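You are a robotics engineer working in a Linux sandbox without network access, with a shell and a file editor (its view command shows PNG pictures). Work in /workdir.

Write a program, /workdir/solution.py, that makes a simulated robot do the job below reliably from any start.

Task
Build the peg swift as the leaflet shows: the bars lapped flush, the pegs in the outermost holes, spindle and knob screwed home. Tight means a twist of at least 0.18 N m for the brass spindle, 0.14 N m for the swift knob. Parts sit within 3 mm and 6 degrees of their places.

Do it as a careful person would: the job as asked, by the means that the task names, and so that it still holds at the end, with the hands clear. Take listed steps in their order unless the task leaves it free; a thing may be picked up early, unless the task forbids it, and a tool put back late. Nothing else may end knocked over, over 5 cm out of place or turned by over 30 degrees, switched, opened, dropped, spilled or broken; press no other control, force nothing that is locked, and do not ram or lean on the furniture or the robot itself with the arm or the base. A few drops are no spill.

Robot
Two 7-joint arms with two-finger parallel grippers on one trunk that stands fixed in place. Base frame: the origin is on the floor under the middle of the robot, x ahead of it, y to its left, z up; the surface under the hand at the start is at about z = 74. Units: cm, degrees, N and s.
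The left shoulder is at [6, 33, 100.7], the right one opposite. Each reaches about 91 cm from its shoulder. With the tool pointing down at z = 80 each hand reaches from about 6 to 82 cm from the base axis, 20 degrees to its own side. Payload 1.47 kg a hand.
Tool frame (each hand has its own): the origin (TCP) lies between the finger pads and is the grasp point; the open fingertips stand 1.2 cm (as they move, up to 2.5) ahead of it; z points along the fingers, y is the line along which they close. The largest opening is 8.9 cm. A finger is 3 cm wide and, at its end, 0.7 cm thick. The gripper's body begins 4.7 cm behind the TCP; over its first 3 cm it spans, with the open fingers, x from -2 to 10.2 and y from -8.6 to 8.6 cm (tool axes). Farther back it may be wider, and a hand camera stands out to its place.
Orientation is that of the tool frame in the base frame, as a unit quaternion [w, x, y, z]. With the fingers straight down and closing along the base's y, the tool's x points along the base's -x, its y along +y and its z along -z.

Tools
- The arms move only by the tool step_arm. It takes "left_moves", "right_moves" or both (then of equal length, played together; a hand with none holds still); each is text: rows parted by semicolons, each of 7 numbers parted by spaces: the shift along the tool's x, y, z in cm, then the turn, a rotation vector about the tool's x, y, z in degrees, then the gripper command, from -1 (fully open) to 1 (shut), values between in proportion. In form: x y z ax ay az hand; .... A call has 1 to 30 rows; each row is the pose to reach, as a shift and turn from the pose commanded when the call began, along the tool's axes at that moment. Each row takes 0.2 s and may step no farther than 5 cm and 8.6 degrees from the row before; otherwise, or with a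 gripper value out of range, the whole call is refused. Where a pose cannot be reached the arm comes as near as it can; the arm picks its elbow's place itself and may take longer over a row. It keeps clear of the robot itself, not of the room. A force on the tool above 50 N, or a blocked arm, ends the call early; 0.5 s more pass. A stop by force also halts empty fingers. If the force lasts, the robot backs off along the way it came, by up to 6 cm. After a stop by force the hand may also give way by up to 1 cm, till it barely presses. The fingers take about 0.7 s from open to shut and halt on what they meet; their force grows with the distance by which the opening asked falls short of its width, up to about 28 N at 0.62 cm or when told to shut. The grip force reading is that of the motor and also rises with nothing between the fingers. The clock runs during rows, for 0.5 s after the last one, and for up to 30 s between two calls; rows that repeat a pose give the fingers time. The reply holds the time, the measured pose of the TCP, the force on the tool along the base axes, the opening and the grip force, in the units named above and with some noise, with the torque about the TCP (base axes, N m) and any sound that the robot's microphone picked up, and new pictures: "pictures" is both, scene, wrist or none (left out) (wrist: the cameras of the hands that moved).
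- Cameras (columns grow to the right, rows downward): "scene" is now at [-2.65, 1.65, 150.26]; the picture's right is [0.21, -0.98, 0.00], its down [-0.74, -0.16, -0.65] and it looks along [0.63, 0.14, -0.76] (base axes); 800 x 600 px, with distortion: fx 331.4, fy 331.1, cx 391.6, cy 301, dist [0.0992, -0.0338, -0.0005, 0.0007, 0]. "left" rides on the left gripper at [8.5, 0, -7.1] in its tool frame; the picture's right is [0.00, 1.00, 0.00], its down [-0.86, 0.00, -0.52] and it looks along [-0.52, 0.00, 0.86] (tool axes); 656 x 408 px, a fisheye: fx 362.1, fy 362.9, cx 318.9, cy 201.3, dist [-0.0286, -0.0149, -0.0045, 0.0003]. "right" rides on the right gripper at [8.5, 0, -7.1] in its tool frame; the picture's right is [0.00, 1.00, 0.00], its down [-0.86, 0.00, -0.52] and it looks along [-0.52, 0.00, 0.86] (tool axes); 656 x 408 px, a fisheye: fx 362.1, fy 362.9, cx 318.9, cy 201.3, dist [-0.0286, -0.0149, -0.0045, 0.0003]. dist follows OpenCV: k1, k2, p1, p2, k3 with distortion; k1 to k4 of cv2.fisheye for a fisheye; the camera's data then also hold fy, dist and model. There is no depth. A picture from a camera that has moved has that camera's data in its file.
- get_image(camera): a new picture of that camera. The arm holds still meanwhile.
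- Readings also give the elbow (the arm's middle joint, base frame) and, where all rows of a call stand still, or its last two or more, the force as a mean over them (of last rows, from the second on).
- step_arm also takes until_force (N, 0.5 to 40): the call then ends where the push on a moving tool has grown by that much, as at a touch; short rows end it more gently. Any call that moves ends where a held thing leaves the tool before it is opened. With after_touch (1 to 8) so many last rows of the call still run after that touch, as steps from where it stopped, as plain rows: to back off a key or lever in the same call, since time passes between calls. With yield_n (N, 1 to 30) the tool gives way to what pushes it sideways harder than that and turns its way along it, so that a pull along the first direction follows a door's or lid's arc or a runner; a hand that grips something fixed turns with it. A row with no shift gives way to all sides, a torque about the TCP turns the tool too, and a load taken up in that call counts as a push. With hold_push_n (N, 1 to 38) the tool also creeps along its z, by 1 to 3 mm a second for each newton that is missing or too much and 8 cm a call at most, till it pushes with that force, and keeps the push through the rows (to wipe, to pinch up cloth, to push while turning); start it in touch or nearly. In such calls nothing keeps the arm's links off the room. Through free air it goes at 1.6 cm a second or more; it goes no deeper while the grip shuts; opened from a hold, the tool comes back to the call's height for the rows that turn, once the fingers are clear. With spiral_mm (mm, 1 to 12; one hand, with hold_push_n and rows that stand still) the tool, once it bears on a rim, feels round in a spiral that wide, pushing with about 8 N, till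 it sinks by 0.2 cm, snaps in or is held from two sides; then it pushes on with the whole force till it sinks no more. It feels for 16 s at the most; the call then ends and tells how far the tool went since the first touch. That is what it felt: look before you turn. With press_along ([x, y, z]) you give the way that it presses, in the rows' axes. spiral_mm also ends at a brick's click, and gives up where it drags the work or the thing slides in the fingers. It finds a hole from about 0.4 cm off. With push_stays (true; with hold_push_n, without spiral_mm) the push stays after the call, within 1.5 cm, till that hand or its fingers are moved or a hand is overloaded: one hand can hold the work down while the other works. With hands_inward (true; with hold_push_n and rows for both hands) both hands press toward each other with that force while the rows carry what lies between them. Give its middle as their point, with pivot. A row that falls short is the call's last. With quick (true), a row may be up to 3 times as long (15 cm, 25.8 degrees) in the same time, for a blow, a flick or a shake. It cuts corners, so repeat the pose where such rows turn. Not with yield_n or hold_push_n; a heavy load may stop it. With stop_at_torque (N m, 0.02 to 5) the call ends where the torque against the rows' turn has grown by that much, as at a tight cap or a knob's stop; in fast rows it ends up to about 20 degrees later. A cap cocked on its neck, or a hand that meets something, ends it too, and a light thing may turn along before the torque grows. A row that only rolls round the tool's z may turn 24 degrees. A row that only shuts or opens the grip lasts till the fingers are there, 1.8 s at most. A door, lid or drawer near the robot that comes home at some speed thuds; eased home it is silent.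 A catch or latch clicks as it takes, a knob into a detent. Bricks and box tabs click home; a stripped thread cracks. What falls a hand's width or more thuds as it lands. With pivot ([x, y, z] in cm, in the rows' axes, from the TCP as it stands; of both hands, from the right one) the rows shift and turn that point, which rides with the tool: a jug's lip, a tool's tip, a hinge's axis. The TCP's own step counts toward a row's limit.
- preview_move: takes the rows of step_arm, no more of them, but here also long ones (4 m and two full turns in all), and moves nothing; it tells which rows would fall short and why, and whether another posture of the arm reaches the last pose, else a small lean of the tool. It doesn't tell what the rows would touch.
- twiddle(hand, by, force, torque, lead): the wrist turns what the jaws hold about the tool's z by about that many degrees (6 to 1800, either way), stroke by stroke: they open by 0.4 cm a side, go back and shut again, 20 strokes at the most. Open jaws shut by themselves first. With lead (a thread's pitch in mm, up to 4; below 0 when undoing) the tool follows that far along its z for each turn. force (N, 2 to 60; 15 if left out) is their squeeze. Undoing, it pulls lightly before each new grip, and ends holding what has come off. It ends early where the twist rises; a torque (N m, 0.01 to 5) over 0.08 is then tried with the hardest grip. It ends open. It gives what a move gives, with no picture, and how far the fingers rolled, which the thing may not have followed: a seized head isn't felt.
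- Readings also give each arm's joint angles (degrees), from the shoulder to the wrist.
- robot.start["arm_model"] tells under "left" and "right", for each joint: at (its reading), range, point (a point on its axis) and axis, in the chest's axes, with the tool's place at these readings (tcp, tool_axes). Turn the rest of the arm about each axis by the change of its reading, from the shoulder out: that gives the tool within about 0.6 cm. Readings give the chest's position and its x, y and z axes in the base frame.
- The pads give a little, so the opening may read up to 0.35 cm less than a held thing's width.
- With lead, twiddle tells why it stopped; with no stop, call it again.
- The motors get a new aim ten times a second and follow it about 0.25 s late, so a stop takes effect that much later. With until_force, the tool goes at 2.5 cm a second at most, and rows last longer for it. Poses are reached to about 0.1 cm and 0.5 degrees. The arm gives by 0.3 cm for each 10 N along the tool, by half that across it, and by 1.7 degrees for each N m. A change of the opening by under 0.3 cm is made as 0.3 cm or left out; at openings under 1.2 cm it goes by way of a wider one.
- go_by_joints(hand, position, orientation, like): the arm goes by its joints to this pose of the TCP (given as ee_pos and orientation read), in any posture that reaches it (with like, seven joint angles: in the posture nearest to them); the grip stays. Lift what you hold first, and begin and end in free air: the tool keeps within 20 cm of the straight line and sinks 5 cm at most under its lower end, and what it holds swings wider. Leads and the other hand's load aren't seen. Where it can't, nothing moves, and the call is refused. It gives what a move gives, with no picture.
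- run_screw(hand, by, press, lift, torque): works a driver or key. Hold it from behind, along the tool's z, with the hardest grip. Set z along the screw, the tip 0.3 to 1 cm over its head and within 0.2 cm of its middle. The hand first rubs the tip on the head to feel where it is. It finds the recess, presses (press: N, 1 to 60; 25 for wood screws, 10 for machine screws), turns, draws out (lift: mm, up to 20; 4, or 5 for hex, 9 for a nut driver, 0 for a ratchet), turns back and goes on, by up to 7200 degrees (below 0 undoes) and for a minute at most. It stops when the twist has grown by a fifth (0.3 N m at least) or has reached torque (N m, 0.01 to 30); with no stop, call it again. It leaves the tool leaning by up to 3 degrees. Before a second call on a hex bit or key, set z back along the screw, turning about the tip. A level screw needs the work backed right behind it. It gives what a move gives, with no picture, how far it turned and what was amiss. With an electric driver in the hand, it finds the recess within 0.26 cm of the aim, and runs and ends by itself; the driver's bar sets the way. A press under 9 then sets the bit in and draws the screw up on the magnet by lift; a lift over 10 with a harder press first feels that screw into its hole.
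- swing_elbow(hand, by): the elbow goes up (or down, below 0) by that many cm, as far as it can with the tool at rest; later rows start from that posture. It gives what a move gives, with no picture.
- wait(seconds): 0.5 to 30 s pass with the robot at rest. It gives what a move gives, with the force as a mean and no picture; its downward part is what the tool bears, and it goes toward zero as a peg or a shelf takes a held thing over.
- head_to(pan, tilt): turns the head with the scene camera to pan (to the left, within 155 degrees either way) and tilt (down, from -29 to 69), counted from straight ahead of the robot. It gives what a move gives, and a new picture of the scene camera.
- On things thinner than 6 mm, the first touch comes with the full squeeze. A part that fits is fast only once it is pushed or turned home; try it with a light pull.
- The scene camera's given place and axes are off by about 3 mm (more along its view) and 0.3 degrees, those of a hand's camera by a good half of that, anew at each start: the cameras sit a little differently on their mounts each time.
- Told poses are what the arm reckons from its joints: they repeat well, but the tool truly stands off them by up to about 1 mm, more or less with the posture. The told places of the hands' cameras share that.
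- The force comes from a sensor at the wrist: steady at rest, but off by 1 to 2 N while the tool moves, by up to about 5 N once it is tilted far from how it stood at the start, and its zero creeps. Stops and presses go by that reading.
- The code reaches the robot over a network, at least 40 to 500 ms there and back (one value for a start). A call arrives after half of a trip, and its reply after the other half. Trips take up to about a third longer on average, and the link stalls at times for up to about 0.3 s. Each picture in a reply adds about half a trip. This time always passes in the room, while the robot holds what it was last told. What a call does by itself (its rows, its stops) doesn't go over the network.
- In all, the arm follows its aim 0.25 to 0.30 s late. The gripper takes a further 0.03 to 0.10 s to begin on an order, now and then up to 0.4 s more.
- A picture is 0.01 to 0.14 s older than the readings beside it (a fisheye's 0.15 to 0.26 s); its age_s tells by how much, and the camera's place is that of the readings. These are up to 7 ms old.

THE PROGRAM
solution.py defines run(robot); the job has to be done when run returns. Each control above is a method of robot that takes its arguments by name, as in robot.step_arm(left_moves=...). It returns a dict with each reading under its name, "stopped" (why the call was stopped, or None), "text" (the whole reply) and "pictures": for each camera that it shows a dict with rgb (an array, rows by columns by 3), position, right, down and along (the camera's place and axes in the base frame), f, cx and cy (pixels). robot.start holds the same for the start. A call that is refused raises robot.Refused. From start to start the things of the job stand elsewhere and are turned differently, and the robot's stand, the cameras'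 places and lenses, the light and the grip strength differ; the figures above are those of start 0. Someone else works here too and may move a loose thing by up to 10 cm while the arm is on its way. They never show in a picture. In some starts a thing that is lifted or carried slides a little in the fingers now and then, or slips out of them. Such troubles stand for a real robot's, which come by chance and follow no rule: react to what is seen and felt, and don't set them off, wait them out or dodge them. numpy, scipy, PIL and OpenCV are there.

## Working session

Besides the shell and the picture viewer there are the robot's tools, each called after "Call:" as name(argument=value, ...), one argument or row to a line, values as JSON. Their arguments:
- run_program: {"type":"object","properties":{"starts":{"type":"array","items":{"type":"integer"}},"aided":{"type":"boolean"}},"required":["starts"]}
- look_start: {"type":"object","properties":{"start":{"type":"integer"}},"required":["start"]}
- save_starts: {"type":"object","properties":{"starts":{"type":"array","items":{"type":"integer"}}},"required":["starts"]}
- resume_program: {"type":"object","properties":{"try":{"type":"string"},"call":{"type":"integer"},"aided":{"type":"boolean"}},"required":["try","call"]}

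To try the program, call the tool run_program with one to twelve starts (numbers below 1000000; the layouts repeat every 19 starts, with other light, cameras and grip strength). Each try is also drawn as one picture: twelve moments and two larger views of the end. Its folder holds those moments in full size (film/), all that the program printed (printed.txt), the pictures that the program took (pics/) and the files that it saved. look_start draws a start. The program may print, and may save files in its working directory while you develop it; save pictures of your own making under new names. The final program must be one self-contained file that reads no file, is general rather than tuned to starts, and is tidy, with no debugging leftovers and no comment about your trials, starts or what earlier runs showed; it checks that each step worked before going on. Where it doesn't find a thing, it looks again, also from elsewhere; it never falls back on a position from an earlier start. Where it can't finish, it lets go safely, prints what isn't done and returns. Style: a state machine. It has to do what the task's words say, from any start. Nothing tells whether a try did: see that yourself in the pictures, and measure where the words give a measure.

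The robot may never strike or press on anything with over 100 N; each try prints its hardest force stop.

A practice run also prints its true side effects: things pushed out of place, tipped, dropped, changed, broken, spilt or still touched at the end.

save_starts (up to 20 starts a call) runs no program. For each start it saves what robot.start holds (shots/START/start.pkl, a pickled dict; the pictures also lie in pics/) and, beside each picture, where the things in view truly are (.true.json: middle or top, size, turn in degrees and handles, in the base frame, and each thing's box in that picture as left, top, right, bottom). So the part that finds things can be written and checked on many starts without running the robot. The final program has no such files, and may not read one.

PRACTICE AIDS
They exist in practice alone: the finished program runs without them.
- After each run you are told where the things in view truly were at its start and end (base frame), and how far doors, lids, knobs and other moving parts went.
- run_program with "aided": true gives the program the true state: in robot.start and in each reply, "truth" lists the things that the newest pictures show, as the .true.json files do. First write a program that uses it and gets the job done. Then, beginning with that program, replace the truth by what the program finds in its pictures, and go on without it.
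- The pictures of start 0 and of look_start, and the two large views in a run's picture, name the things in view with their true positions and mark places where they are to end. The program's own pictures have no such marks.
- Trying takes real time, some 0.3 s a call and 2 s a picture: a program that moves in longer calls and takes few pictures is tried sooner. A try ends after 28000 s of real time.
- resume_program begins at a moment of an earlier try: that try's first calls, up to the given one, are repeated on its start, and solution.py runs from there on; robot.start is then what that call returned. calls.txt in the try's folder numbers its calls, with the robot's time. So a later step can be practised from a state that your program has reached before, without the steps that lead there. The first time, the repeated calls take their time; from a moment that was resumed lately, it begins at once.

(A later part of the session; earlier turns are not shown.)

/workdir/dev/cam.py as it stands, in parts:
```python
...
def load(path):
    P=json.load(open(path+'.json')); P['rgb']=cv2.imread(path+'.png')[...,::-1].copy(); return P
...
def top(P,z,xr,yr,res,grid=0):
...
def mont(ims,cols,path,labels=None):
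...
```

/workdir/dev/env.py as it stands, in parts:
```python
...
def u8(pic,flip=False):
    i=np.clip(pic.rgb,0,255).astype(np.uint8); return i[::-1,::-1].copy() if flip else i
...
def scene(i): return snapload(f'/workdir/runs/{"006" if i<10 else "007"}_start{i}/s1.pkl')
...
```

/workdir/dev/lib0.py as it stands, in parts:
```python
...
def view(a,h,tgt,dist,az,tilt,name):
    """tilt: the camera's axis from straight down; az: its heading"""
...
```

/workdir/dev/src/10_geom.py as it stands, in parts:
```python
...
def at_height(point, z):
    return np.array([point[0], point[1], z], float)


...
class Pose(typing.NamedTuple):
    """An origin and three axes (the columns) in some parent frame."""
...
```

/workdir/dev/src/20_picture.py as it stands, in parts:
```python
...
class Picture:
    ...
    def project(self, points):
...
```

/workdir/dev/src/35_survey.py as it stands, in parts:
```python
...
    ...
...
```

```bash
# out of the part, and the colour weights under which the part is brighter than what adjoins it.

WOODIER = (0.7, 0.0, -0.7)
BRIGHTER = (0.6, 0.4, 0.0)
DARKER = (0.0, -0.4, -0.6)
YELLOWER = (0.2, 0.55, -0.85)
REDDER = (0.7, -0.6, -0.4)
ANY_CHANGE = (0.0, 0.0, 0.0)


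def edge_samples(points, directions, outward, contrast):
    return np.stack(np.broadcast_arrays(points, directions, outward, contrast), 1).astype(float)


def straight_edge(start, end, outward, contrast, spacing=0.3):
    start, end = np.array(start, float), np.array(end, float)
    count = max(2, round(np.linalg.norm(end - start) / spacing))
    points = start + (np.arange(count)[:, None] + 0.5) / count * (end - start)
    return edge_samples(points, unit(end - start), outward, contrast)


def round_edge(centre, radius, contrast, count, hole=False):
    angles = np.linspace(0, 2 * np.pi, count, endpoint=False)
    radial = np.stack([np.cos(angles), np.sin(angles), 0 * angles], 1)
    return edge_samples(centre + radius * radial, np.cross(UP, radial), -radial if hole else radial, contrast)


def arc_toward(eye, rim, low=-1.0, high=1.0):
    """The part of a rim round z where the cosine of the angle to the eye's bearing lies between low and high."""
    cosine = rim[:, 2] @ heading(bearing(eye))
    return rim[(cosine >= low) & (cosine <= high)]


def flanks(eye, lower, upper, contrast):
    """The two silhouette lines of a cone round z between two (radius, height) pairs."""
    (r0, z0), (r1, z1) = lower, upper
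    cosine = (r0 + (r1 - r0) / (z1 - z0) * (eye[2] - z0)) / max(math.hypot(eye[0], eye[1]), 1e-6)
    if abs(cosine) >= 1:
        return np.zeros((0, 4, 3))
    radials = [heading(bearing(eye) + side * math.degrees(math.acos(cosine))) for side in (1, -1)]
    return np.concatenate([straight_edge(r0 * r + z0 * UP, r1 * r + z1 * UP, r, contrast, 0.2) for r in radials])


def silhouette(eye, profile, contrast):
    """The outline of a convex solid turned round z from (radius, height) pairs."""
    pairs = list(itertools.pairwise(profile))
    parts = [flanks(eye, lower, upper, contrast) for lower, upper in pairs if upper[1] - lower[1] > 0.4]
    slopes = [None] + [(r1 - r0) / (z1 - z0) for (r0, z0), (r1, z1) in pairs] + [None]
    for (radius, z), below, above in zip(profile, slopes, slopes[1:]):
        rim = round_edge(z * UP, radius, contrast, max(16, round(30 * radius)))
        facing = [((eye - rim[:, 0]) * (cap * UP if slope is None else rim[:, 2] - slope * UP)).sum(1) > 0
                  for slope, cap in ((below, -1), (above, 1))]
        rim[:, 2] = unit(rim[:, 0] - (profile[0][1] + profile[-1][1]) / 2 * UP)
        parts.append(rim[facing[0] != facing[1]])
    return np.concatenate(parts)


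def placed(outline, pose, picture):
    """The samples of outline(eye), for a part at the pose, in the base frame."""
    samples = outline(pose.to_local(picture.camera.at))
    samples[:, :3] = samples[:, :3] @ pose.axes.T
    samples[:, 0] += pose.at
    return samples


def edge_strength(change, contrast):
    return np.where(contrast.any(-1), (change * contrast).sum(-1), 0.5 * np.linalg.norm(change, axis=-1))


def search(picture, outline, poses, shifts, gap):
    """Of the poses, each under all shifts, the one whose outline shows best; it is probed gap cm to both sides."""
    best, found = -math.inf, None
    for pose in poses:
        samples = placed(outline, pose, picture)
        samples = samples[::1 + len(samples) // 130]
        across = unit(np.cross(samples[:, 1], samples[:, 0] - picture.camera.at))
        across *= gap * np.sign((across * samples[:, 2]).sum(1, keepdims=True))
        inside, outside = (picture.project(samples[:, 0] + side * across + shifts[:, None]) for side in (-1, 1))
        strength = edge_strength(picture.sample(inside) - picture.sample(outside), samples[:, 3])
        scores = (np.tanh(strength / 25) * picture.shows((inside + outside) / 2)).sum(1) / len(samples)
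        if scores.max() > best:
            best, found = scores.max(), pose.shifted(shifts[scores.argmax()])
    return found


def find_edges(picture, samples, reach):
    """Looks up to reach pixels to both sides of each sample for its edge.

    Returns the number of samples in view and, for those with a plain edge, their points, the pixels found and
    the normals in the picture.
    """
    pixels = picture.project(samples[:, 0])
    along = unit(picture.project(samples[:, 0] + 0.01 * samples[:, 1]) - pixels + 1e-9)
    normal = along[:, ::-1] * (1, -1)
    outward = picture.project(samples[:, 0] + 0.01 * samples[:, 2]) - pixels
    normal *= np.where((normal * outward).sum(1) < 0, -1, 1)[:, None]
    seen = picture.shows(pixels + 2 * normal) & picture.shows(pixels - 2 * normal)
    samples, pixels, along, normal = samples[seen], pixels[seen], along[seen], normal[seen]
    if not len(samples):
        return 0, samples[:, 0], pixels, normal
    offsets = np.arange(-reach - 1.5, reach + 1.6, 0.5)
    comb = pixels[:, None] + offsets[:, None] * normal[:, None]
    colours = sum(picture.sample(comb + shift * along[:, None]) for shift in (-1, 0, 1)) / 3
    drop = edge_strength(colours[:, :-4] - colours[:, 4:], samples[:, None, 3]) * picture.shows(comb[:, 2:-2])
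    offsets, rows = offsets[2:-2], np.arange(len(drop))
    best = 1 + np.argmax((drop * (1 - 0.3 * (offsets / reach) ** 2))[:, 1:-1], 1)
    before, peak, after = drop[rows, best - 1], drop[rows, best], drop[rows, best + 1]
    offset = offsets[best] + np.clip(0.25 * (after - before) / np.maximum(2 * peak - before - after, 1e-6), -0.5, 0.5)
    plain = (peak > max(3.0, 0.25 * np.median(peak))) & (np.abs(offset) < reach + 0.4)
    return len(samples), samples[plain, 0], (pixels + offset[:, None] * normal)[plain], normal[plain]


def fit(pictures, outline, posed, spread, reaches=(8, 4, 2, 2)):
    """Adjusts parameters, from zero and by about their spread, till a part's outline lies on the pictures' edges.

    posed(parameters) gives the part's pose. Returns the parameters and the share of the samples in view that
    lie on an edge.
    """
    spread = np.array(spread, float)
    parameters, share = np.zeros(len(spread)), 0.0
    for reach in reaches:
        start = posed(parameters)
        edges = [find_edges(picture, placed(outline, start, picture), reach) for picture in pictures]
        if sum(len(found[1]) for found in edges) < 10:
            return parameters, 0.0

        def misses(values):
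            motion = posed(values) @ start.inverse()
            return np.concatenate([((picture.project(motion.to_parent(points)) - pixels) * normals).sum(1)
                                   for picture, (_, points, pixels, normals) in zip(pictures, edges)])

        def costs(values):
            miss, scale = misses(values), 0.25 * reach
            return np.r_[np.sign(miss) * scale * np.sqrt(np.log1p((miss / scale) ** 2)), 0.5 * values / spread]

        parameters = optimize.least_squares(costs, parameters, x_scale=spread, max_nfev=15, ftol=1e-4).x
        share = (np.abs(misses(parameters)) < 1.0).sum() / sum(found[0] for found in edges)
    return parameters, share
E
cat > dev/src/30_parts.py <<'E'


# ---------------------------------------------------------------- the shapes of the things
# A shape's z axis points up as it stands in the finished swift. Its skin is a cloud of points on its surface,
# its tint its colour against the table top's (differences of logarithms: light, red - green, green - blue).

def slab(low, high):
    return lattice(spaced(low[0], high[0], 0.9), spaced(low[1], high[1], 0.9), (low[2], high[2]))


def lathe(profile):
    rings = [(r0 + share * (r1 - r0), z0 + share * (z1 - z0)) for (r0, z0), (r1, z1) in itertools.pairwise(profile)
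             for share in np.linspace(0, 1, 2 + int(z1 - z0))]
    return np.concatenate([round_edge(z * UP, radius, ANY_CHANGE, 10)[:, 0] for radius, z in rings])


class Shape:
    skin: np.ndarray
    tint: tuple
    width: float
    resting = Pose(np.zeros(3))

    @functools.cached_property
    def box(self):
        return np.array([self.skin.min(0), self.skin.max(0)])


class Bar(Shape):
    def __init__(self, length, width, bottom, top, bore, peg_holes, tint, notch_up):
        self.length, self.width, self.bottom, self.top, self.bore = length, width, bottom, top, bore
        self.peg_holes, self.tint, self.notch_up = peg_holes, tint, notch_up
        self.skin = slab((-length / 2, -width / 2, bottom), (length / 2, width / 2, top))

    def outline(self, eye):
        x, y = self.length / 2, self.width / 2
        parts = [round_edge((0, 0, (self.bottom + self.top) / 2 if self.notch_up else self.top),
                            self.bore, BRIGHTER, 28, hole=True)]
        for side in (1, -1):
            z = self.bottom if side * eye[1] > y else self.top
            parts += [straight_edge((end * (y + 0.6), side * y, z), (end * (x - 0.3), side * y, z), side * LEFT, WOODIER)
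                      for end in (1, -1)]
            z = self.bottom if side * eye[0] > x else self.top
            parts.append(straight_edge((side * x, 0.3 - y, z), (side * x, y - 0.3, z), side * AHEAD, WOODIER, 0.2))
            parts += [round_edge((side * hole, 0, self.top), 0.455, BRIGHTER, 20, hole=True) for hole in self.peg_holes]
        return np.concatenate(parts)


class Spindle(Shape):
    """Its origin is the middle of the brass barrel; the stud points down, the pin up."""

    skin = lathe([(0.4, -3.1), (0.4, -1.5), (1.5, -1.49), (1.5, 1.49), (0.46, 1.5), (0.46, 5.4)])
    tint, width = (0.15, 0.27, 0.7), 3.0
    resting = Pose(1.45 * UP, turn(LEFT, 90))

    def outline(self, eye):
        parts = [silhouette(eye, [(1.47, -1.5), (1.47, 1.5)], YELLOWER), flanks(eye, (0.46, 2.6), (0.46, 4.4), ANY_CHANGE)]
        if eye[2] > 7:
            parts += [arc_toward(eye, round_edge(1.5 * UP, 1.45, ANY_CHANGE, 44), low=0.3),
                      round_edge(5.3 * UP, 0.3, ANY_CHANGE, 20)]
        return np.concatenate(parts)


class Washer(Shape):
    skin = lathe([(1.85, 0.0), (1.85, 1.0)])
    tint, width = (0.7, 0.11, 0.12), 3.7

    def outline(self, _eye):
        return np.concatenate([round_edge(UP, 1.85, ANY_CHANGE, 60), round_edge(UP, 0.51, BRIGHTER, 24, hole=True)])


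class Knob(Shape):
    profile = [(1.54, 0.0), (1.54, 1.35), (1.23, 1.8), (0.7, 1.95)]
    skin = lathe(profile)
    tint, width = (-0.9, 0.1, 0.07), 3.1

    def outline(self, eye):
        return silhouette(eye, self.profile, DARKER)


class Peg(Shape):
    """Its origin is the shoulder above the tenon."""

    skin = lathe([(0.4, -1.4), (0.4, -0.01), (0.78, 0.0), (0.66, 7.2), (1.03, 8.42), (0.6, 8.92)])
    tint, width = (-0.35, 0.48, 0.28), 2.06

    def outline(self, eye):
        return np.concatenate([flanks(eye, (0.66, 1.6), (0.66, 6.0), REDDER),
                               arc_toward(eye, round_edge(0 * UP, 0.78, REDDER, 24), low=0.2),
                               arc_toward(eye, round_edge(8.42 * UP, 1.03, REDDER, 40), high=-0.05),
                               arc_toward(eye, round_edge(8.92 * UP, 0.6, ANY_CHANGE, 24), low=-0.3)])


class Rack(Shape):
    skin = slab((-8.5, -6.0, 0.0), (8.5, 6.0, 2.3))
    tint = (-0.65, 0.42, 0.36)
    seats = lattice((-0.5, 5.5), (-3.5, 3.5), (2.3,))


class Leaflet(Shape):
    """Its origin is the middle of the lower edge; it leans back along x."""

    skin = np.array([(0.6 * z, y, z) for z in spaced(0, 26.2, 1.5) for y in spaced(-21, 21, 1.5)])
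    tint = (0.54, 0.13, 0.13)


FOOT_TINT, ARM_TINT = (-0.16, 0.40, 0.54), (0.32, 0.30, 0.50)
PEG_RADIUS = 19.0
LOWER_FOOT = Bar(28.0, 4.0, 0.2, 2.15, 0.395, (), FOOT_TINT, notch_up=True)
UPPER_FOOT = Bar(28.0, 4.0, 0.2, 2.15, 0.43, (), FOOT_TINT, notch_up=False)
LOWER_ARM = Bar(42.0, 3.6, 0.03, 1.78, 0.535, (11.0, 15.0, PEG_RADIUS), ARM_TINT, notch_up=True)
UPPER_ARM = Bar(42.0, 3.6, 0.03, 1.78, 0.535, (11.0, 15.0, PEG_RADIUS), ARM_TINT, notch_up=False)


@dataclasses.dataclass(eq=False)
class Thing:
    """A thing on the table. seat is its origin's height over the table in the finished swift."""

    name: str
    shape: Shape
    seat: float = 0.0
    pose: Pose = None
    built: bool = False

    @property
    def points(self):
        return self.pose.to_parent(self.shape.skin)
E
cat > dev/src/35_survey.py <<'E'


# ---------------------------------------------------------------- surveying the table

class TopView:
    """A picture laid flat on a level plane, as tints against the colour of the table top."""

    CELL = 0.25
    CORNER = np.array([28.0, -90.0])
    GRID = np.moveaxis(np.indices((360, 760)), 0, -1) * CELL + CORNER

    def __init__(self, picture, z):
        self.picture, self.z = picture, z
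        pixels = picture.project(np.dstack([self.GRID, np.full(self.GRID.shape[:2], z)]))
        self.open = picture.shows(pixels).astype(np.float32)
        tints = self.tints_at(pixels)
        middle = (self.open > 0) & (np.abs(self.GRID - (65, 5)) < (18, 55)).all(-1)
        self.table_tint = np.median(tints[middle], 0)
        tints -= self.table_tint
        self.bare = self.open * (np.abs(tints) < (0.55, 0.08, 0.1)).all(-1)
        shading = cv2.blur(tints * self.bare[..., None], (81, 81)) / (cv2.blur(self.bare, (81, 81))[..., None] + 1e-3)
        self.tints = tints - shading

    def tints_at(self, pixels):
        red, green, blue = np.moveaxis(np.log(self.picture.sample(pixels) + 8), -1, 0)
        return np.stack([(red + green + blue) / 3, red - green, green - blue], -1)

    @staticmethod
    def likeness(tints, tint, spread):
        return np.exp(-0.5 * (((tints - tint) / spread) ** 4).sum(-1)).astype(np.float32)

    def like(self, tint, spread=(0.35, 0.12, 0.17)):
        """How much each cell that is still open looks like a tint, from 0 to 1."""
        return self.likeness(self.tints, tint, spread) * self.open

    def like_at(self, points, tint, spread):
        return self.likeness(self.tints_at(self.picture.project(points)) - self.table_tint, tint, spread).mean()

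    def cover(self, points):
        """Closes the cells that a convex solid hides or takes up."""
        eye = self.picture.camera.at
        points = points[points[:, 2] < eye[2] - 3]
        flat = eye + (points - eye) * (self.z - eye[2]) / (points[:, 2:] - eye[2])
        hull = cv2.convexHull(((flat[:, :2] - self.CORNER) / self.CELL).round().astype(np.int32)[:, ::-1].copy())
        cv2.fillConvexPoly(self.open, hull, 0)
        cv2.polylines(self.open, [hull], True, 0, 3)

    def table_corners(self):
        """The outline of the largest stretch of bare table top."""
        solid = cv2.morphologyEx(self.bare.astype(np.uint8), cv2.MORPH_OPEN, np.ones((9, 9), np.uint8))
        border = max(cv2.findContours(solid, cv2.RETR_EXTERNAL, cv2.CHAIN_APPROX_SIMPLE)[0], key=cv2.contourArea)
        return cv2.convexHull(border)[:, 0, ::-1] * self.CELL + self.CORNER

    def match(self, likeness, inside, size, yaws, allowed):
        """The score, place and yaw at which a footprint best covers alike cells with unlike cells round it.

        inside(x, y) is the depth within the footprint, below zero outside; allowed marks where it may lie.
        """
        rows, columns = (np.flatnonzero(allowed.any(axis)) for axis in (1, 0))
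        half = round(size / self.CELL)
        window = tuple(slice(max(cells[0] - half, 0), cells[-1] + half + 1) for cells in (rows, columns))
        offsets = (np.moveaxis(np.indices((2 * half + 1,) * 2), 0, -1) - half) * self.CELL
        best = (-1.0, None, None)
        for yaw in yaws:
            depth = inside(*np.moveaxis(offsets @ turn(UP, yaw)[:2, :2], -1, 0))
            core, ring = np.clip(depth / self.CELL + 0.5, 0, 1), (depth < -0.5) & (depth > -1.7)
            kernel = (core / core.sum() - 0.6 * ring / ring.sum()).astype(np.float32)
            scores = cv2.filter2D(likeness[window], -1, kernel, borderType=cv2.BORDER_CONSTANT) * allowed[window]
            cell = np.unravel_index(scores.argmax(), scores.shape)
            if scores[cell] > best[0]:
                best = (float(scores[cell]), self.GRID[window][cell], float(yaw))
        return best

    def near(self, point, distance):
        return np.linalg.norm(self.GRID - point[:2], axis=-1) < distance

    def notch_score(self, bar, pose):
        """How plainly the steps of an upward notch show across a bar's top."""
        xs = np.arange(-9, 9.01, 0.2)
        points = pose.to_parent(lattice(xs, np.linspace(-0.4, 0.4, 7) * bar.width, (bar.top,)))
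        light = self.tints_at(self.picture.project(points))[:, 0].reshape(len(xs), -1)
        steps = np.abs(light[4:] - light[:-4])[:, (0, 1, -2, -1)].mean(1)
        return steps[np.abs(xs[2:-2]) < 3.2].mean() - np.median(steps)


def oblong(length, width):
    return lambda x, y: np.minimum(length / 2 - np.abs(x), width / 2 - np.abs(y))


def crossed(length, width):
    return lambda x, y: np.maximum(oblong(length, width)(x, y), oblong(length, width)(y, x))


def disc(radius):
    return lambda x, y: radius - np.hypot(x, y)


class Bench:
    """What is known about the table and the things on it."""

    LEAST_SCORE = 0.3

    def __init__(self, table_z):
        self.table_z = table_z
        self.table_edges = None
        self.lower_foot = Thing("lower foot", LOWER_FOOT)
        self.upper_foot = Thing("upper foot", UPPER_FOOT)
        self.spindle = Thing("spindle", Spindle(), 3.65)
        self.washer = Thing("washer", Washer(), 5.17)
        self.lower_arm = Thing("lower arm", LOWER_ARM, 6.2)
        self.upper_arm = Thing("upper arm", UPPER_ARM, 6.2)
        self.knob = Thing("knob", Knob(), 8.27)
        self.pegs = [Thing(f"peg {number}", Peg(), 7.98) for number in range(1, 5)]
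        self.rack = Thing("peg block", Rack())
        self.leaflet = Thing("leaflet", Leaflet())
        self.feet, self.arms = [self.lower_foot, self.upper_foot], [self.lower_arm, self.upper_arm]
        self.parts = [*self.feet, self.spindle, self.washer, *self.arms, self.knob]
        self.things = [*self.parts, *self.pegs, self.rack, self.leaflet]

    def known(self, *left_out):
        return [thing for thing in self.things if thing.pose is not None and thing not in left_out]

    def obstacles(self, *left_out):
        return np.concatenate([thing.points for thing in self.known(*left_out)])

    def depth_on_table(self, points):
        """How far points lie inside the table's edge."""
        return -(points[..., :2] @ self.table_edges[:, :2].T + self.table_edges[:, 2]).max(-1)

    def resting(self, shape, place, yaw):
        return Pose.level(at_height(place, self.table_z), yaw) @ shape.resting

    def move_swift(self, motion):
        for thing in self.things:
            if thing.built:
                thing.pose = motion @ thing.pose

    def survey(self, picture):
        """Finds all loose things anew in a picture of the whole table."""
        view = TopView(picture, self.table_z + 1.0)
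        if self.table_edges is None:
            self.table_edges = spatial.ConvexHull(view.table_corners()).equations
        for thing in self.things:
            if not thing.built:
                thing.pose = None
        if self.lower_foot.built:
            self.follow_swift(view)
        self.find_missing(view)

    def follow_swift(self, view):
        """Notices if the begun swift has been pushed elsewhere."""
        old = self.lower_foot.pose
        footprint = (crossed if self.upper_foot.built else oblong)(28.4, 4.6)
        score, place, yaw = view.match(view.like(FOOT_TINT), footprint, 17, old.yaw + np.arange(-42, 43, 2),
                                       view.near(old.at, 14))
        if score > self.LEAST_SCORE and (flat_distance(old.at[:2], place) > 2 or abs(yaw - old.yaw) > 6):
            self.move_swift(Pose.level(at_height(place, old.at[2]), yaw) @ old.inverse())

    def find_missing(self, view):
        """Looks for the things whose place is not known, the large ones first."""
        for thing in self.known():
            view.cover(thing.points)
        on_table = self.depth_on_table(view.GRID) > 1.0
        for things, finder in (([self.leaflet], self.find_leaflet), ([self.rack], self.find_rack),
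                               (self.pegs, self.find_pegs), (self.arms, self.find_bars), (self.feet, self.find_bars),
                               ([self.washer], self.find_disc), ([self.spindle], self.find_spindle),
                               ([self.knob], self.find_disc)):
            missing = [thing for thing in things if thing.pose is None]
            if missing:
                finder(view, missing, on_table)
            for thing in missing:
                if thing.pose is not None:
                    view.cover(thing.points)

    def find_leaflet(self, view, things, allowed):
        paper = view.like(Leaflet.tint, (0.3, 0.08, 0.1))
        score, place, yaw = view.match(paper, lambda x, y: np.where(x < 2, np.minimum(x + 1, 21 - np.abs(y)), -9), 24,
                                       np.arange(-45, 46, 1.5), allowed)
        if score > 0.5:
            things[0].pose = self.resting(things[0].shape, place, yaw)

    def find_rack(self, view, things, allowed):
        wood = np.maximum(view.like(Rack.tint, (0.4, 0.14, 0.14)), 0.5 * view.like(Peg.tint, (0.3, 0.1, 0.1)))
        score, place, yaw = view.match(wood, oblong(17.6, 12.6), 13, np.arange(0, 180, 2), allowed)
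        if score > self.LEAST_SCORE:
            things[0].pose = max((self.resting(things[0].shape, place, yaw + flip) for flip in (0, 180)),
                                 key=lambda pose: sum(self.peg_score(view, seat) for seat in pose.to_parent(Rack.seats)))

    @staticmethod
    def peg_score(view, seat):
        """How much the picture looks like a peg standing on a seat."""
        return max(view.like_at(seat + shift + lattice((0,), (0,), np.arange(4, 8.6, 0.5)), Peg.tint, (0.45, 0.12, 0.12))
                   for shift in lattice((-0.5, 0, 0.5), (-0.7, -0.35, 0, 0.35, 0.7), (0,)))

    def find_pegs(self, view, pegs, _allowed):
        if self.rack.pose is None:
            return
        taken = [peg.pose.at for peg in self.pegs if peg.pose is not None]
        seats = [(self.peg_score(view, seat), seat) for seat in self.rack.pose.to_parent(Rack.seats)
                 if all(flat_distance(seat, other) > 2 for other in taken)]
        for peg, (score, seat) in zip(pegs, sorted(seats, key=lambda entry: -entry[0])):
            if score > self.LEAST_SCORE:
                peg.pose = Pose(seat)

    def find_bars(self, view, bars, allowed):
        shape, found = bars[0].shape, []
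        footprint, size = oblong(shape.length + 0.3, shape.width + 0.6), shape.length / 2 + 3
        for _ in bars:
            wood = view.like(shape.tint)
            score, place, yaw = view.match(wood, footprint, size, np.arange(0, 180, 3), allowed)
            if score > self.LEAST_SCORE:
                _, place, yaw = view.match(wood, footprint, size, yaw + np.arange(-2, 2.1, 0.5), view.near(place, 2))
                found.append(self.resting(shape, place, yaw))
                view.cover(found[-1].to_parent(shape.skin))
        if len(found) == len(bars):
            for bar, pose in zip(bars, sorted(found, key=lambda pose: -view.notch_score(shape, pose))):
                bar.pose = pose

    def find_disc(self, view, things, allowed):
        shape = things[0].shape
        score, place, _ = view.match(view.like(shape.tint, (0.45, 0.1, 0.12)), disc(shape.width / 2), 4, (0,), allowed)
        if score > self.LEAST_SCORE:
            things[0].pose = self.resting(shape, place, 0)

    def find_spindle(self, view, things, allowed):
        shape = things[0].shape
        score, place, _ = view.match(view.like(shape.tint, (0.6, 0.14, 0.3)), disc(1.6), 4, (0,), allowed)
        if score > self.LEAST_SCORE:
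            def pin_score(pose):
                pin = pose.to_parent(lattice((0,), (0,), np.arange(2.6, 5.1, 0.3)))
                tints = [view.tints_at(view.picture.project(pin + side * pose.axes[:, 1])) for side in (-1, 0, 1)]
                return np.minimum(*(np.abs(tints[1] - beside) @ (1, 1, 1) for beside in tints[::2])).clip(0, 0.5).mean()

            poses = [self.resting(shape, place + shift[:2], yaw) for yaw in range(0, 360, 6)
                     for shift in lattice((-0.3, 0, 0.3), (-0.3, 0, 0.3), (0,))]
            things[0].pose = max(poses, key=pin_score)
E
cat > dev/env.py <<'E'
import glob,pickle,json,types,sys,os,time
import numpy as np
np.set_printoptions(precision=2,suppress=True,linewidth=170)
_src=''.join(open(f).read() for f in sorted(glob.glob('/workdir/dev/src/*.py')))
open('/tmp/_all.py','w').write(_src)
exec(compile(_src,'/tmp/_all.py','exec'))
sys.path.insert(0,'/workdir/dev')
from cam import mont,save
MOUNT8={'left':np.array([0.182,-0.008,-0.072,-0.088,0.112,-0.005]),'right':np.array([0.206,-0.115,0.433,-0.266,-0.156,-0.173])}
def snapload(path,mount=None,fingers=True):
    P,h=pickle.load(open(path,'rb'))
    pic=Picture(P)
    if h is None: return pic
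    if mount is None: mount=h.get('mount')
    if mount is not None: pic.remount(mount)
    pic.tool=Pose(h['tcp'],h['tool']); pic.opening=h['opening']
    if fingers: pic=pic.without([pic.tool.to_parent(corners(b)) for b in finger_boxes(h['opening'])])
    return pic
def u8(pic,flip=False):
    i=np.clip(pic.rgb,0,255).astype(np.uint8); return i[::-1,::-1].copy() if flip else i
def draw(pic,items,scale=1,crop=None,gamma=.75):
    im=(255*(np.clip(pic.rgb,0,255)/255)**gamma).astype(np.uint8)
    im[pic.clear==0]=(im[pic.clear==0]*.6+(40,0,40)).astype(np.uint8)
    uv=np.concatenate([pic.project(placed(o,p,pic)[:,0] if callable(o) else p.to_parent(o)) for o,p in items])
    x0=y0=0
    if crop:
        c=np.median(uv,0); x0=int(np.clip(c[0]-crop[0]/2,0,im.shape[1]-crop[0])); y0=int(np.clip(c[1]-crop[1]/2,0,im.shape[0]-crop[1])); im=im[y0:y0+crop[1],x0:x0+crop[0]]
    im=cv2.resize(im,None,fx=scale,fy=scale,interpolation=cv2.INTER_CUBIC)
    for p,ok in zip(uv,pic.shows(uv)):
        cv2.circle(im,tuple(np.round(((p-(x0,y0)+.5)*scale-.5)*16).astype(int).tolist()),12,(0,255,0) if ok else (255,0,0),-1,cv2.LINE_AA,4)
    return im
def scene(i): return snapload(f'/workdir/runs/{"006" if i<10 else "007"}_start{i}/s1.pkl')
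def startof(i): return pickle.load(open(f'/workdir/shots/{i}/start.pkl','rb'))
def overlay(pic,b,scale=2):
    im=(255*(np.clip(pic.rgb,0,255)/255)**.75).astype(np.uint8); im=cv2.resize(im,None,fx=scale,fy=scale,interpolation=cv2.INTER_CUBIC); al=[]
    for t in b.known():
        uv=(pic.project(t.points)+.5)*scale-.5; al.append(uv)
        cv2.polylines(im,[cv2.convexHull((uv*8).astype(np.int32))],True,(255,0,0) if 'lower' in t.name else (0,255,0),1,cv2.LINE_AA,3)
    al=np.concatenate(al); lo=np.maximum(al.min(0)-20,0).astype(int); hi=(al.max(0)+20).astype(int)
    return im[max(lo[1],hi[1]-200*scale):hi[1],lo[0]:hi[0]]
E
cat > dev/t_survey.py <<'E'
exec(open('/workdir/dev/env.py').read())
ims=[];B={}
om=TopView.match; S=[]
def m(self,*a):
    r=om(self,*a); S.append(r[0]); return r
TopView.match=m
for i in (map(int,sys.argv[1:]) if sys.argv[1:] else range(19)):
    pic=scene(i); b=Bench(74.0); t=time.time(); S.clear(); b.survey(pic); v=TopView(pic,75)
    print(i,'%.1fs'%(time.time()-t),[t.name for t in b.things if t.pose is None],np.array(S),'notch',np.array([v.notch_score(t.shape,t.pose) for t in b.feet+b.arms if t.pose]),'peg',np.array([b.peg_score(v,p.pose.at) for p in b.pegs if p.pose]))
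    ims.append(overlay(pic,b)); B[i]=([t.pose and tuple(t.pose) for t in b.things],b.table_edges)
if len(B)==19: pickle.dump(B,open('/workdir/dev/benches.pkl','wb'))
mont(ims[:10],2,'/tmp/a.png',list(B)[:10])
if ims[10:]: mont(ims[10:],2,'/tmp/b.png',list(B)[10:])
E
python dev/t_survey.py
```

```text
0 5.1s [] [0.92 0.78 0.82 0.83 0.81 0.81 0.89 0.89 0.81 0.81 0.93 0.57 0.78] notch [0.09 0.   0.11 0.02] peg [0.84 0.83 0.82 0.51]
1 5.0s [] [0.93 0.8  0.84 0.87 0.83 0.84 0.89 0.9  0.87 0.87 0.93 0.57 0.81] notch [0.05 0.   0.08 0.01] peg [0.89 0.88 0.88 0.77]
2 5.0s [] [0.94 0.77 0.9  0.9  0.82 0.83 0.88 0.88 0.87 0.87 0.95 0.4  0.82] notch [0.06 0.   0.07 0.01] peg [0.92 0.84 0.82 0.66]
3 5.1s [] [0.97 0.77 0.87 0.87 0.82 0.82 0.85 0.86 0.79 0.79 0.95 0.88 0.82] notch [0.06 0.   0.07 0.01] peg [0.76 0.69 0.68 0.6 ]
4 4.8s [] [0.97 0.77 0.83 0.86 0.8  0.8  0.92 0.93 0.8  0.81 0.92 0.43 0.83] notch [0.07 0.01 0.1  0.02] peg [0.98 0.97 0.96 0.89]
5 4.9s ['spindle'] [0.95 0.81 0.81 0.81 0.81 0.82 0.9  0.91 0.89 0.89 0.94 0.24 0.81] notch [0.1  0.   0.11 0.01] peg [0.91 0.85 0.83 0.55]
6 4.9s [] [0.96 0.78 0.85 0.85 0.82 0.82 0.91 0.92 0.88 0.89 0.93 0.36 0.81] notch [0.14 0.   0.1  0.01] peg [0.86 0.74 0.67 0.65]
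7 3.4s [] [0.95 0.79 0.57 0.62 0.51 0.54 0.77 0.77 0.66 0.66 0.92 0.85 0.81] notch [0.06 0.   0.03 0.  ] peg [0.8  0.8  0.75 0.7 ]
8 4.7s [] [0.94 0.74 0.83 0.84 0.79 0.8  0.9  0.9  0.74 0.74 0.92 0.37 0.8 ] notch [0.08 0.   0.11 0.03] peg [0.84 0.82 0.79 0.63]
9 3.4s [] [0.61 0.76 0.58 0.62 0.5  0.54 0.8  0.82 0.35 0.41 0.91 0.71 0.86] notch [ 0.08  0.04  0.   -0.  ] peg [0.97 0.94 0.93 0.53]
10 4.6s ['spindle'] [0.95 0.78 0.85 0.85 0.82 0.82 0.93 0.93 0.9  0.9  0.95 0.28 0.81] notch [ 0.05 -0.    0.09  0.02] peg [0.92 0.9  0.79 0.54]
11 4.8s [] [0.96 0.77 0.9  0.9  0.82 0.82 0.94 0.94 0.89 0.89 0.94 0.74 0.79] notch [0.1  0.   0.08 0.01] peg [0.91 0.86 0.81 0.73]
12 4.6s ['spindle'] [0.93 0.74 0.88 0.88 0.81 0.82 0.93 0.94 0.87 0.88 0.92 0.28 0.81] notch [0.08 0.   0.1  0.02] peg [0.85 0.82 0.81 0.59]
13 4.8s [] [0.94 0.78 0.91 0.91 0.8  0.81 0.9  0.9  0.79 0.79 0.9  0.46 0.74] notch [0.07 0.   0.1  0.01] peg [0.83 0.81 0.71 0.64]
14 4.8s [] [0.95 0.78 0.85 0.86 0.81 0.83 0.89 0.9  0.8  0.8  0.94 0.34 0.82] notch [0.06 0.   0.08 0.02] peg [0.75 0.74 0.7  0.53]
15 3.9s [] [0.96 0.8  0.87 0.9  0.84 0.84 0.74 0.74 0.47 0.53 0.69 0.52 0.79] notch [ 0.07 -0.    0.08  0.01] peg [0.93 0.89 0.87 0.87]
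16 4.4s [] [0.95 0.75 0.89 0.9  0.79 0.79 0.93 0.93 0.74 0.74 0.92 0.72 0.82] notch [ 0.07 -0.    0.07  0.02] peg [0.93 0.9  0.85 0.39]
17 4.8s [] [0.95 0.79 0.83 0.84 0.8  0.8  0.89 0.89 0.82 0.82 0.92 0.45 0.82] notch [0.09 0.   0.09 0.02] peg [0.94 0.86 0.7  0.64]
18 4.7s [] [0.94 0.79 0.82 0.83 0.81 0.81 0.92 0.93 0.81 0.81 0.92 0.31 0.75] notch [0.08 0.01 0.08 0.01] peg [0.78 0.71 0.71 0.61]
```

View /tmp/a.png

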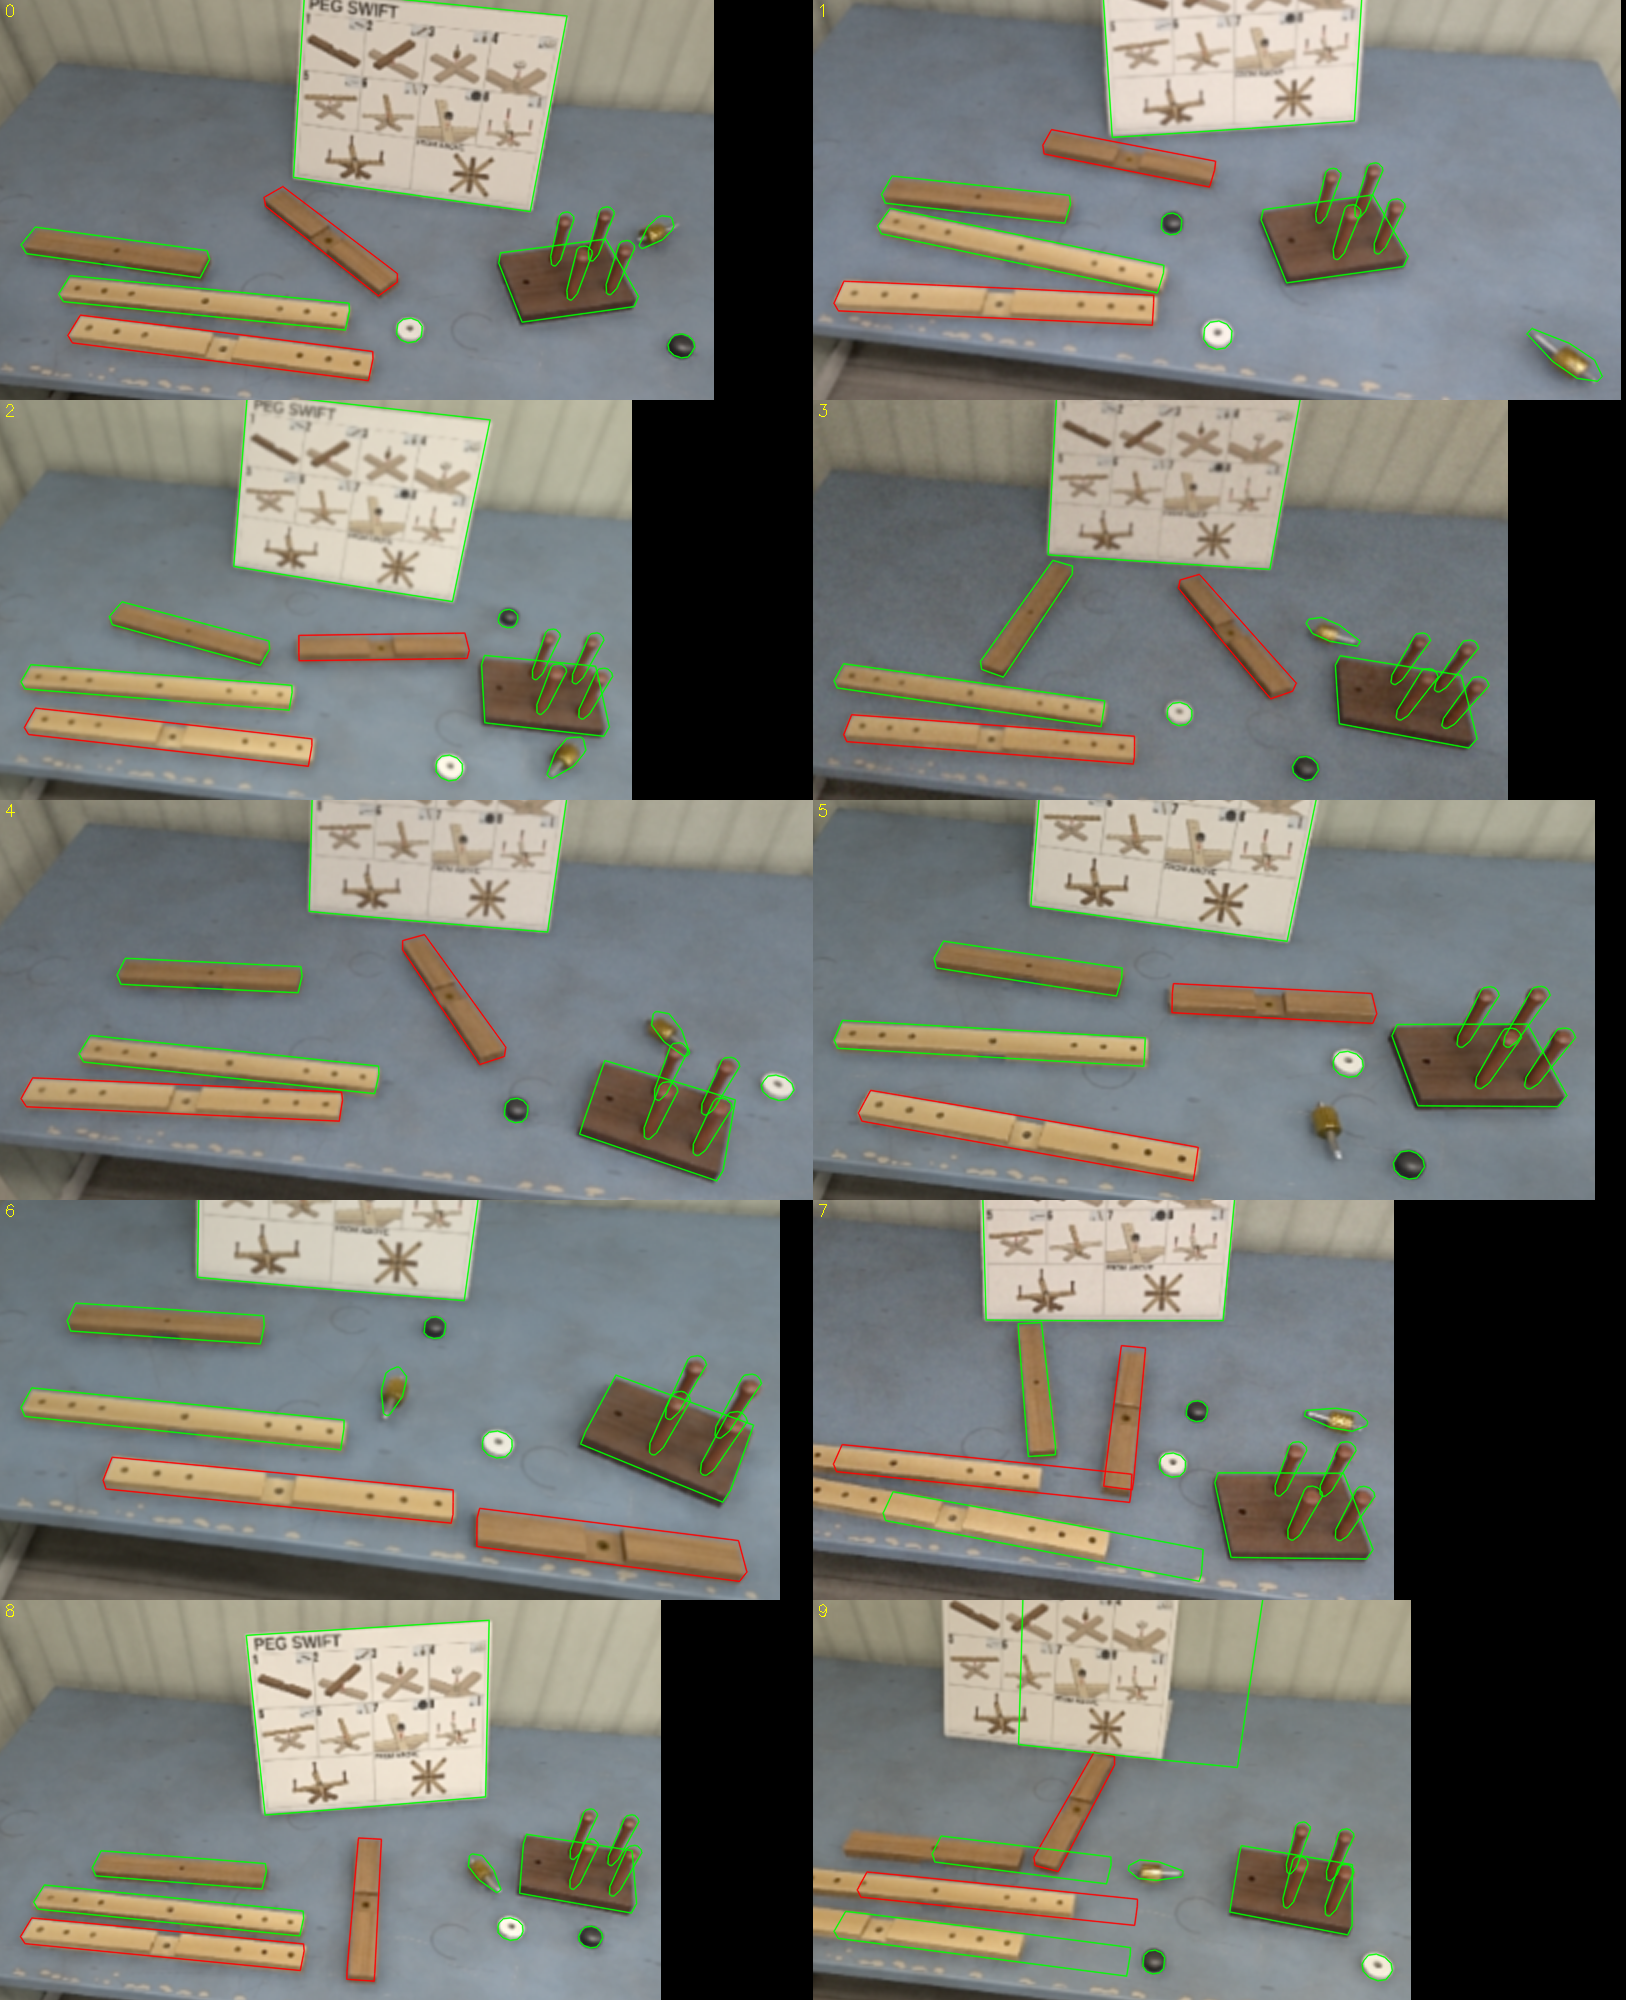

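```bash
cd /workdir; python - <<'E'
import re
s=open('dev/src/35_survey.py').read()
s=s.replace('''        middle = (self.open > 0) & (np.abs(self.GRID - (65, 5)) < (18, 55)).all(-1)
        self.table_tint = np.median(tints[middle], 0)''','''        self.table_tint = np.median(tints[(self.open > 0) & self.MIDDLE], 0)''')
s=s.replace('''* CELL + CORNER

    def __init__''','''* CELL + CORNER
    MIDDLE = (np.abs(GRID - (65, 5)) < (18, 55)).all(-1)

    def __init__''')
s=s.replace('''        """The outline of the largest stretch of bare table top."""
        solid = cv2.morphologyEx(self.bare.astype(np.uint8), cv2.MORPH_OPEN, np.ones((9, 9), np.uint8))
        border = max(cv2.findContours(solid, cv2.RETR_EXTERNAL, cv2.CHAIN_APPROX_SIMPLE)[0], key=cv2.contourArea)
        return cv2.convexHull(border)[:, 0, ::-1] * self.CELL + self.CORNER
''','''        """The places of all bare table top that hangs together with the middle of the view."""
        solid = cv2.morphologyEx(self.bare.astype(np.uint8), cv2.MORPH_OPEN, np.ones((9, 9), np.uint8))
        patches = cv2.connectedComponents(solid)[1]
        return self.GRID[np.isin(patches, patches[self.MIDDLE & (solid > 0)])]
''').replace('table_corners','table_top')
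open('dev/src/35_survey.py','w').write(s)
exec(open('/workdir/dev/env.py').read())
B=pickle.load(open('dev/benches.pkl','rb')); ims=[];crops=[]
for i in range(19):
    pic=scene(i); v=TopView(pic,75); t=v.table_top(); print(i,t.min(0),t.max(0),end=' ')
    y=(v.tints[...,2]-1.1*v.tints[...,1]); yb=cv2.blur(y,(9,9)); e=spatial.ConvexHull(t).equations; on=-(v.GRID@e[:,:2].T+e[:,2]).max(-1)>3
    b=Bench(74); 
    for th,p in zip(b.things,B[i][0]):
        th.pose=p and Pose(*p)
        if th.pose and th.name in('leaflet',): v.cover(th.points)
    c=np.unravel_index((yb*on*v.open*(v.GRID[...,0]<88)).argmax(),y.shape); w=v.tints[c[0]-5:c[0]+6,c[1]-5:c[1]+6].reshape(-1,3)
    print(v.GRID[c],'%.2f'%yb[c],np.percentile(w,10,0),np.median(w,0),np.percentile(w,90,0))
    uv=pic.project(at_height(v.GRID[c],75)).astype(int); crops.append(cv2.resize(u8(pic)[uv[1]-20:uv[1]+20,uv[0]-25:uv[0]+25],None,fx=6,fy=6,interpolation=cv2.INTER_CUBIC))
mont(crops,5,'/tmp/a.png',range(19))
E
```

```text
0 [ 39.5 -54.5] [114.5  87. ] [ 80.25 -30.  ] 0.58 [-0.61  0.25  0.61] [-0.4   0.3   0.86] [0.02 0.35 1.14]
1 [ 38.5 -66.5] [114.75  76.75] [ 48.75 -45.  ] 0.48 [-0.65  0.2   0.49] [-0.38  0.33  0.79] [0.23 0.39 1.04]
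2 [ 38.5 -64. ] [114.   77.5] [ 53.   -27.75] 0.55 [-0.86  0.24  0.4 ] [-0.5   0.33  0.83] [-0.14  0.4   1.14]
3 [ 38.75 -74.25] [114.  67.] [ 76.5  -33.25] 0.43 [-0.56  0.24  0.48] [-0.16  0.28  0.7 ] [0.39 0.32 0.88]
4 [ 43.25 -60.  ] [117.75  81.5 ] [ 75.5 -26. ] 0.60 [-0.68  0.27  0.61] [-0.55  0.35  0.95] [-0.07  0.39  1.13]
5 [ 39. -76.] [114.75  66.75] [ 55.  -19.5] 0.68 [-0.75  0.26  0.61] [-0.65  0.34  1.02] [-0.36  0.38  1.22]
6 [ 43.75 -71.5 ] [117.75  71.  ] [71.75  0.75] 0.58 [-0.63  0.26  0.54] [-0.51  0.35  0.92] [-0.37  0.39  1.11]
7 [ 39.   -64.75] [114.5   77.25] [ 71.75 -33.25] 0.43 [-0.45  0.19  0.47] [0.04 0.25 0.65] [0.32 0.32 0.93]
8 [ 39. -60.] [115.    82.25] [ 71.75 -12.  ] 0.63 [-0.69  0.26  0.6 ] [-0.51  0.34  0.93] [-0.37  0.37  1.15]
9 [ 39.25 -54.75] [115.25  87.75] [62.75  5.25] 0.36 [-0.37  0.12  0.28] [-0.05  0.2   0.54] [0.49 0.24 0.74]
10 [ 39.25 -64.75] [114.25  76.5 ] [55. -7.] 0.60 [-0.71  0.24  0.53] [-0.62  0.34  0.94] [-0.28  0.38  1.11]
11 [ 43.75 -70.  ] [117.75  71.25] [ 74.25 -37.  ] 0.45 [-0.55  0.14  0.35] [-0.05  0.25  0.69] [0.35 0.31 0.93]
12 [ 38.75 -60.25] [114.25  81.  ] [ 59.  -14.5] 0.66 [-0.72  0.25  0.54] [-0.57  0.34  0.97] [-0.4   0.38  1.25]
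13 [ 39.25 -64.5 ] [114.5   77.75] [ 76.25 -18.5 ] 0.59 [-0.69  0.23  0.55] [-0.46  0.34  0.91] [-0.17  0.37  1.11]
14 [ 38.75 -70.75] [114.25  71.25] [ 69.75 -32.5 ] 0.56 [-0.73  0.22  0.47] [-0.54  0.32  0.89] [-0.4   0.36  1.06]
15 [ 39.5 -65.5] [116.   77.5] [80.   -8.25] 0.51 [-0.75  0.24  0.49] [-0.42  0.32  0.81] [-0.23  0.38  1.04]
16 [ 38.25 -59.75] [113.    81.25] [61.25 11.  ] 0.47 [-0.61  0.24  0.48] [-0.11  0.31  0.78] [0.35 0.36 1.04]
17 [ 39.   -65.25] [115.25  76.5 ] [ 74.   -25.25] 0.57 [-0.88  0.23  0.47] [-0.5   0.32  0.9 ] [-0.31  0.36  1.08]
18 [ 39.  -66.5] [114.25  75.25] [ 51.5 -31.5] 0.60 [-0.7   0.25  0.5 ] [-0.55  0.35  0.94] [-0.27  0.38  1.15]
```

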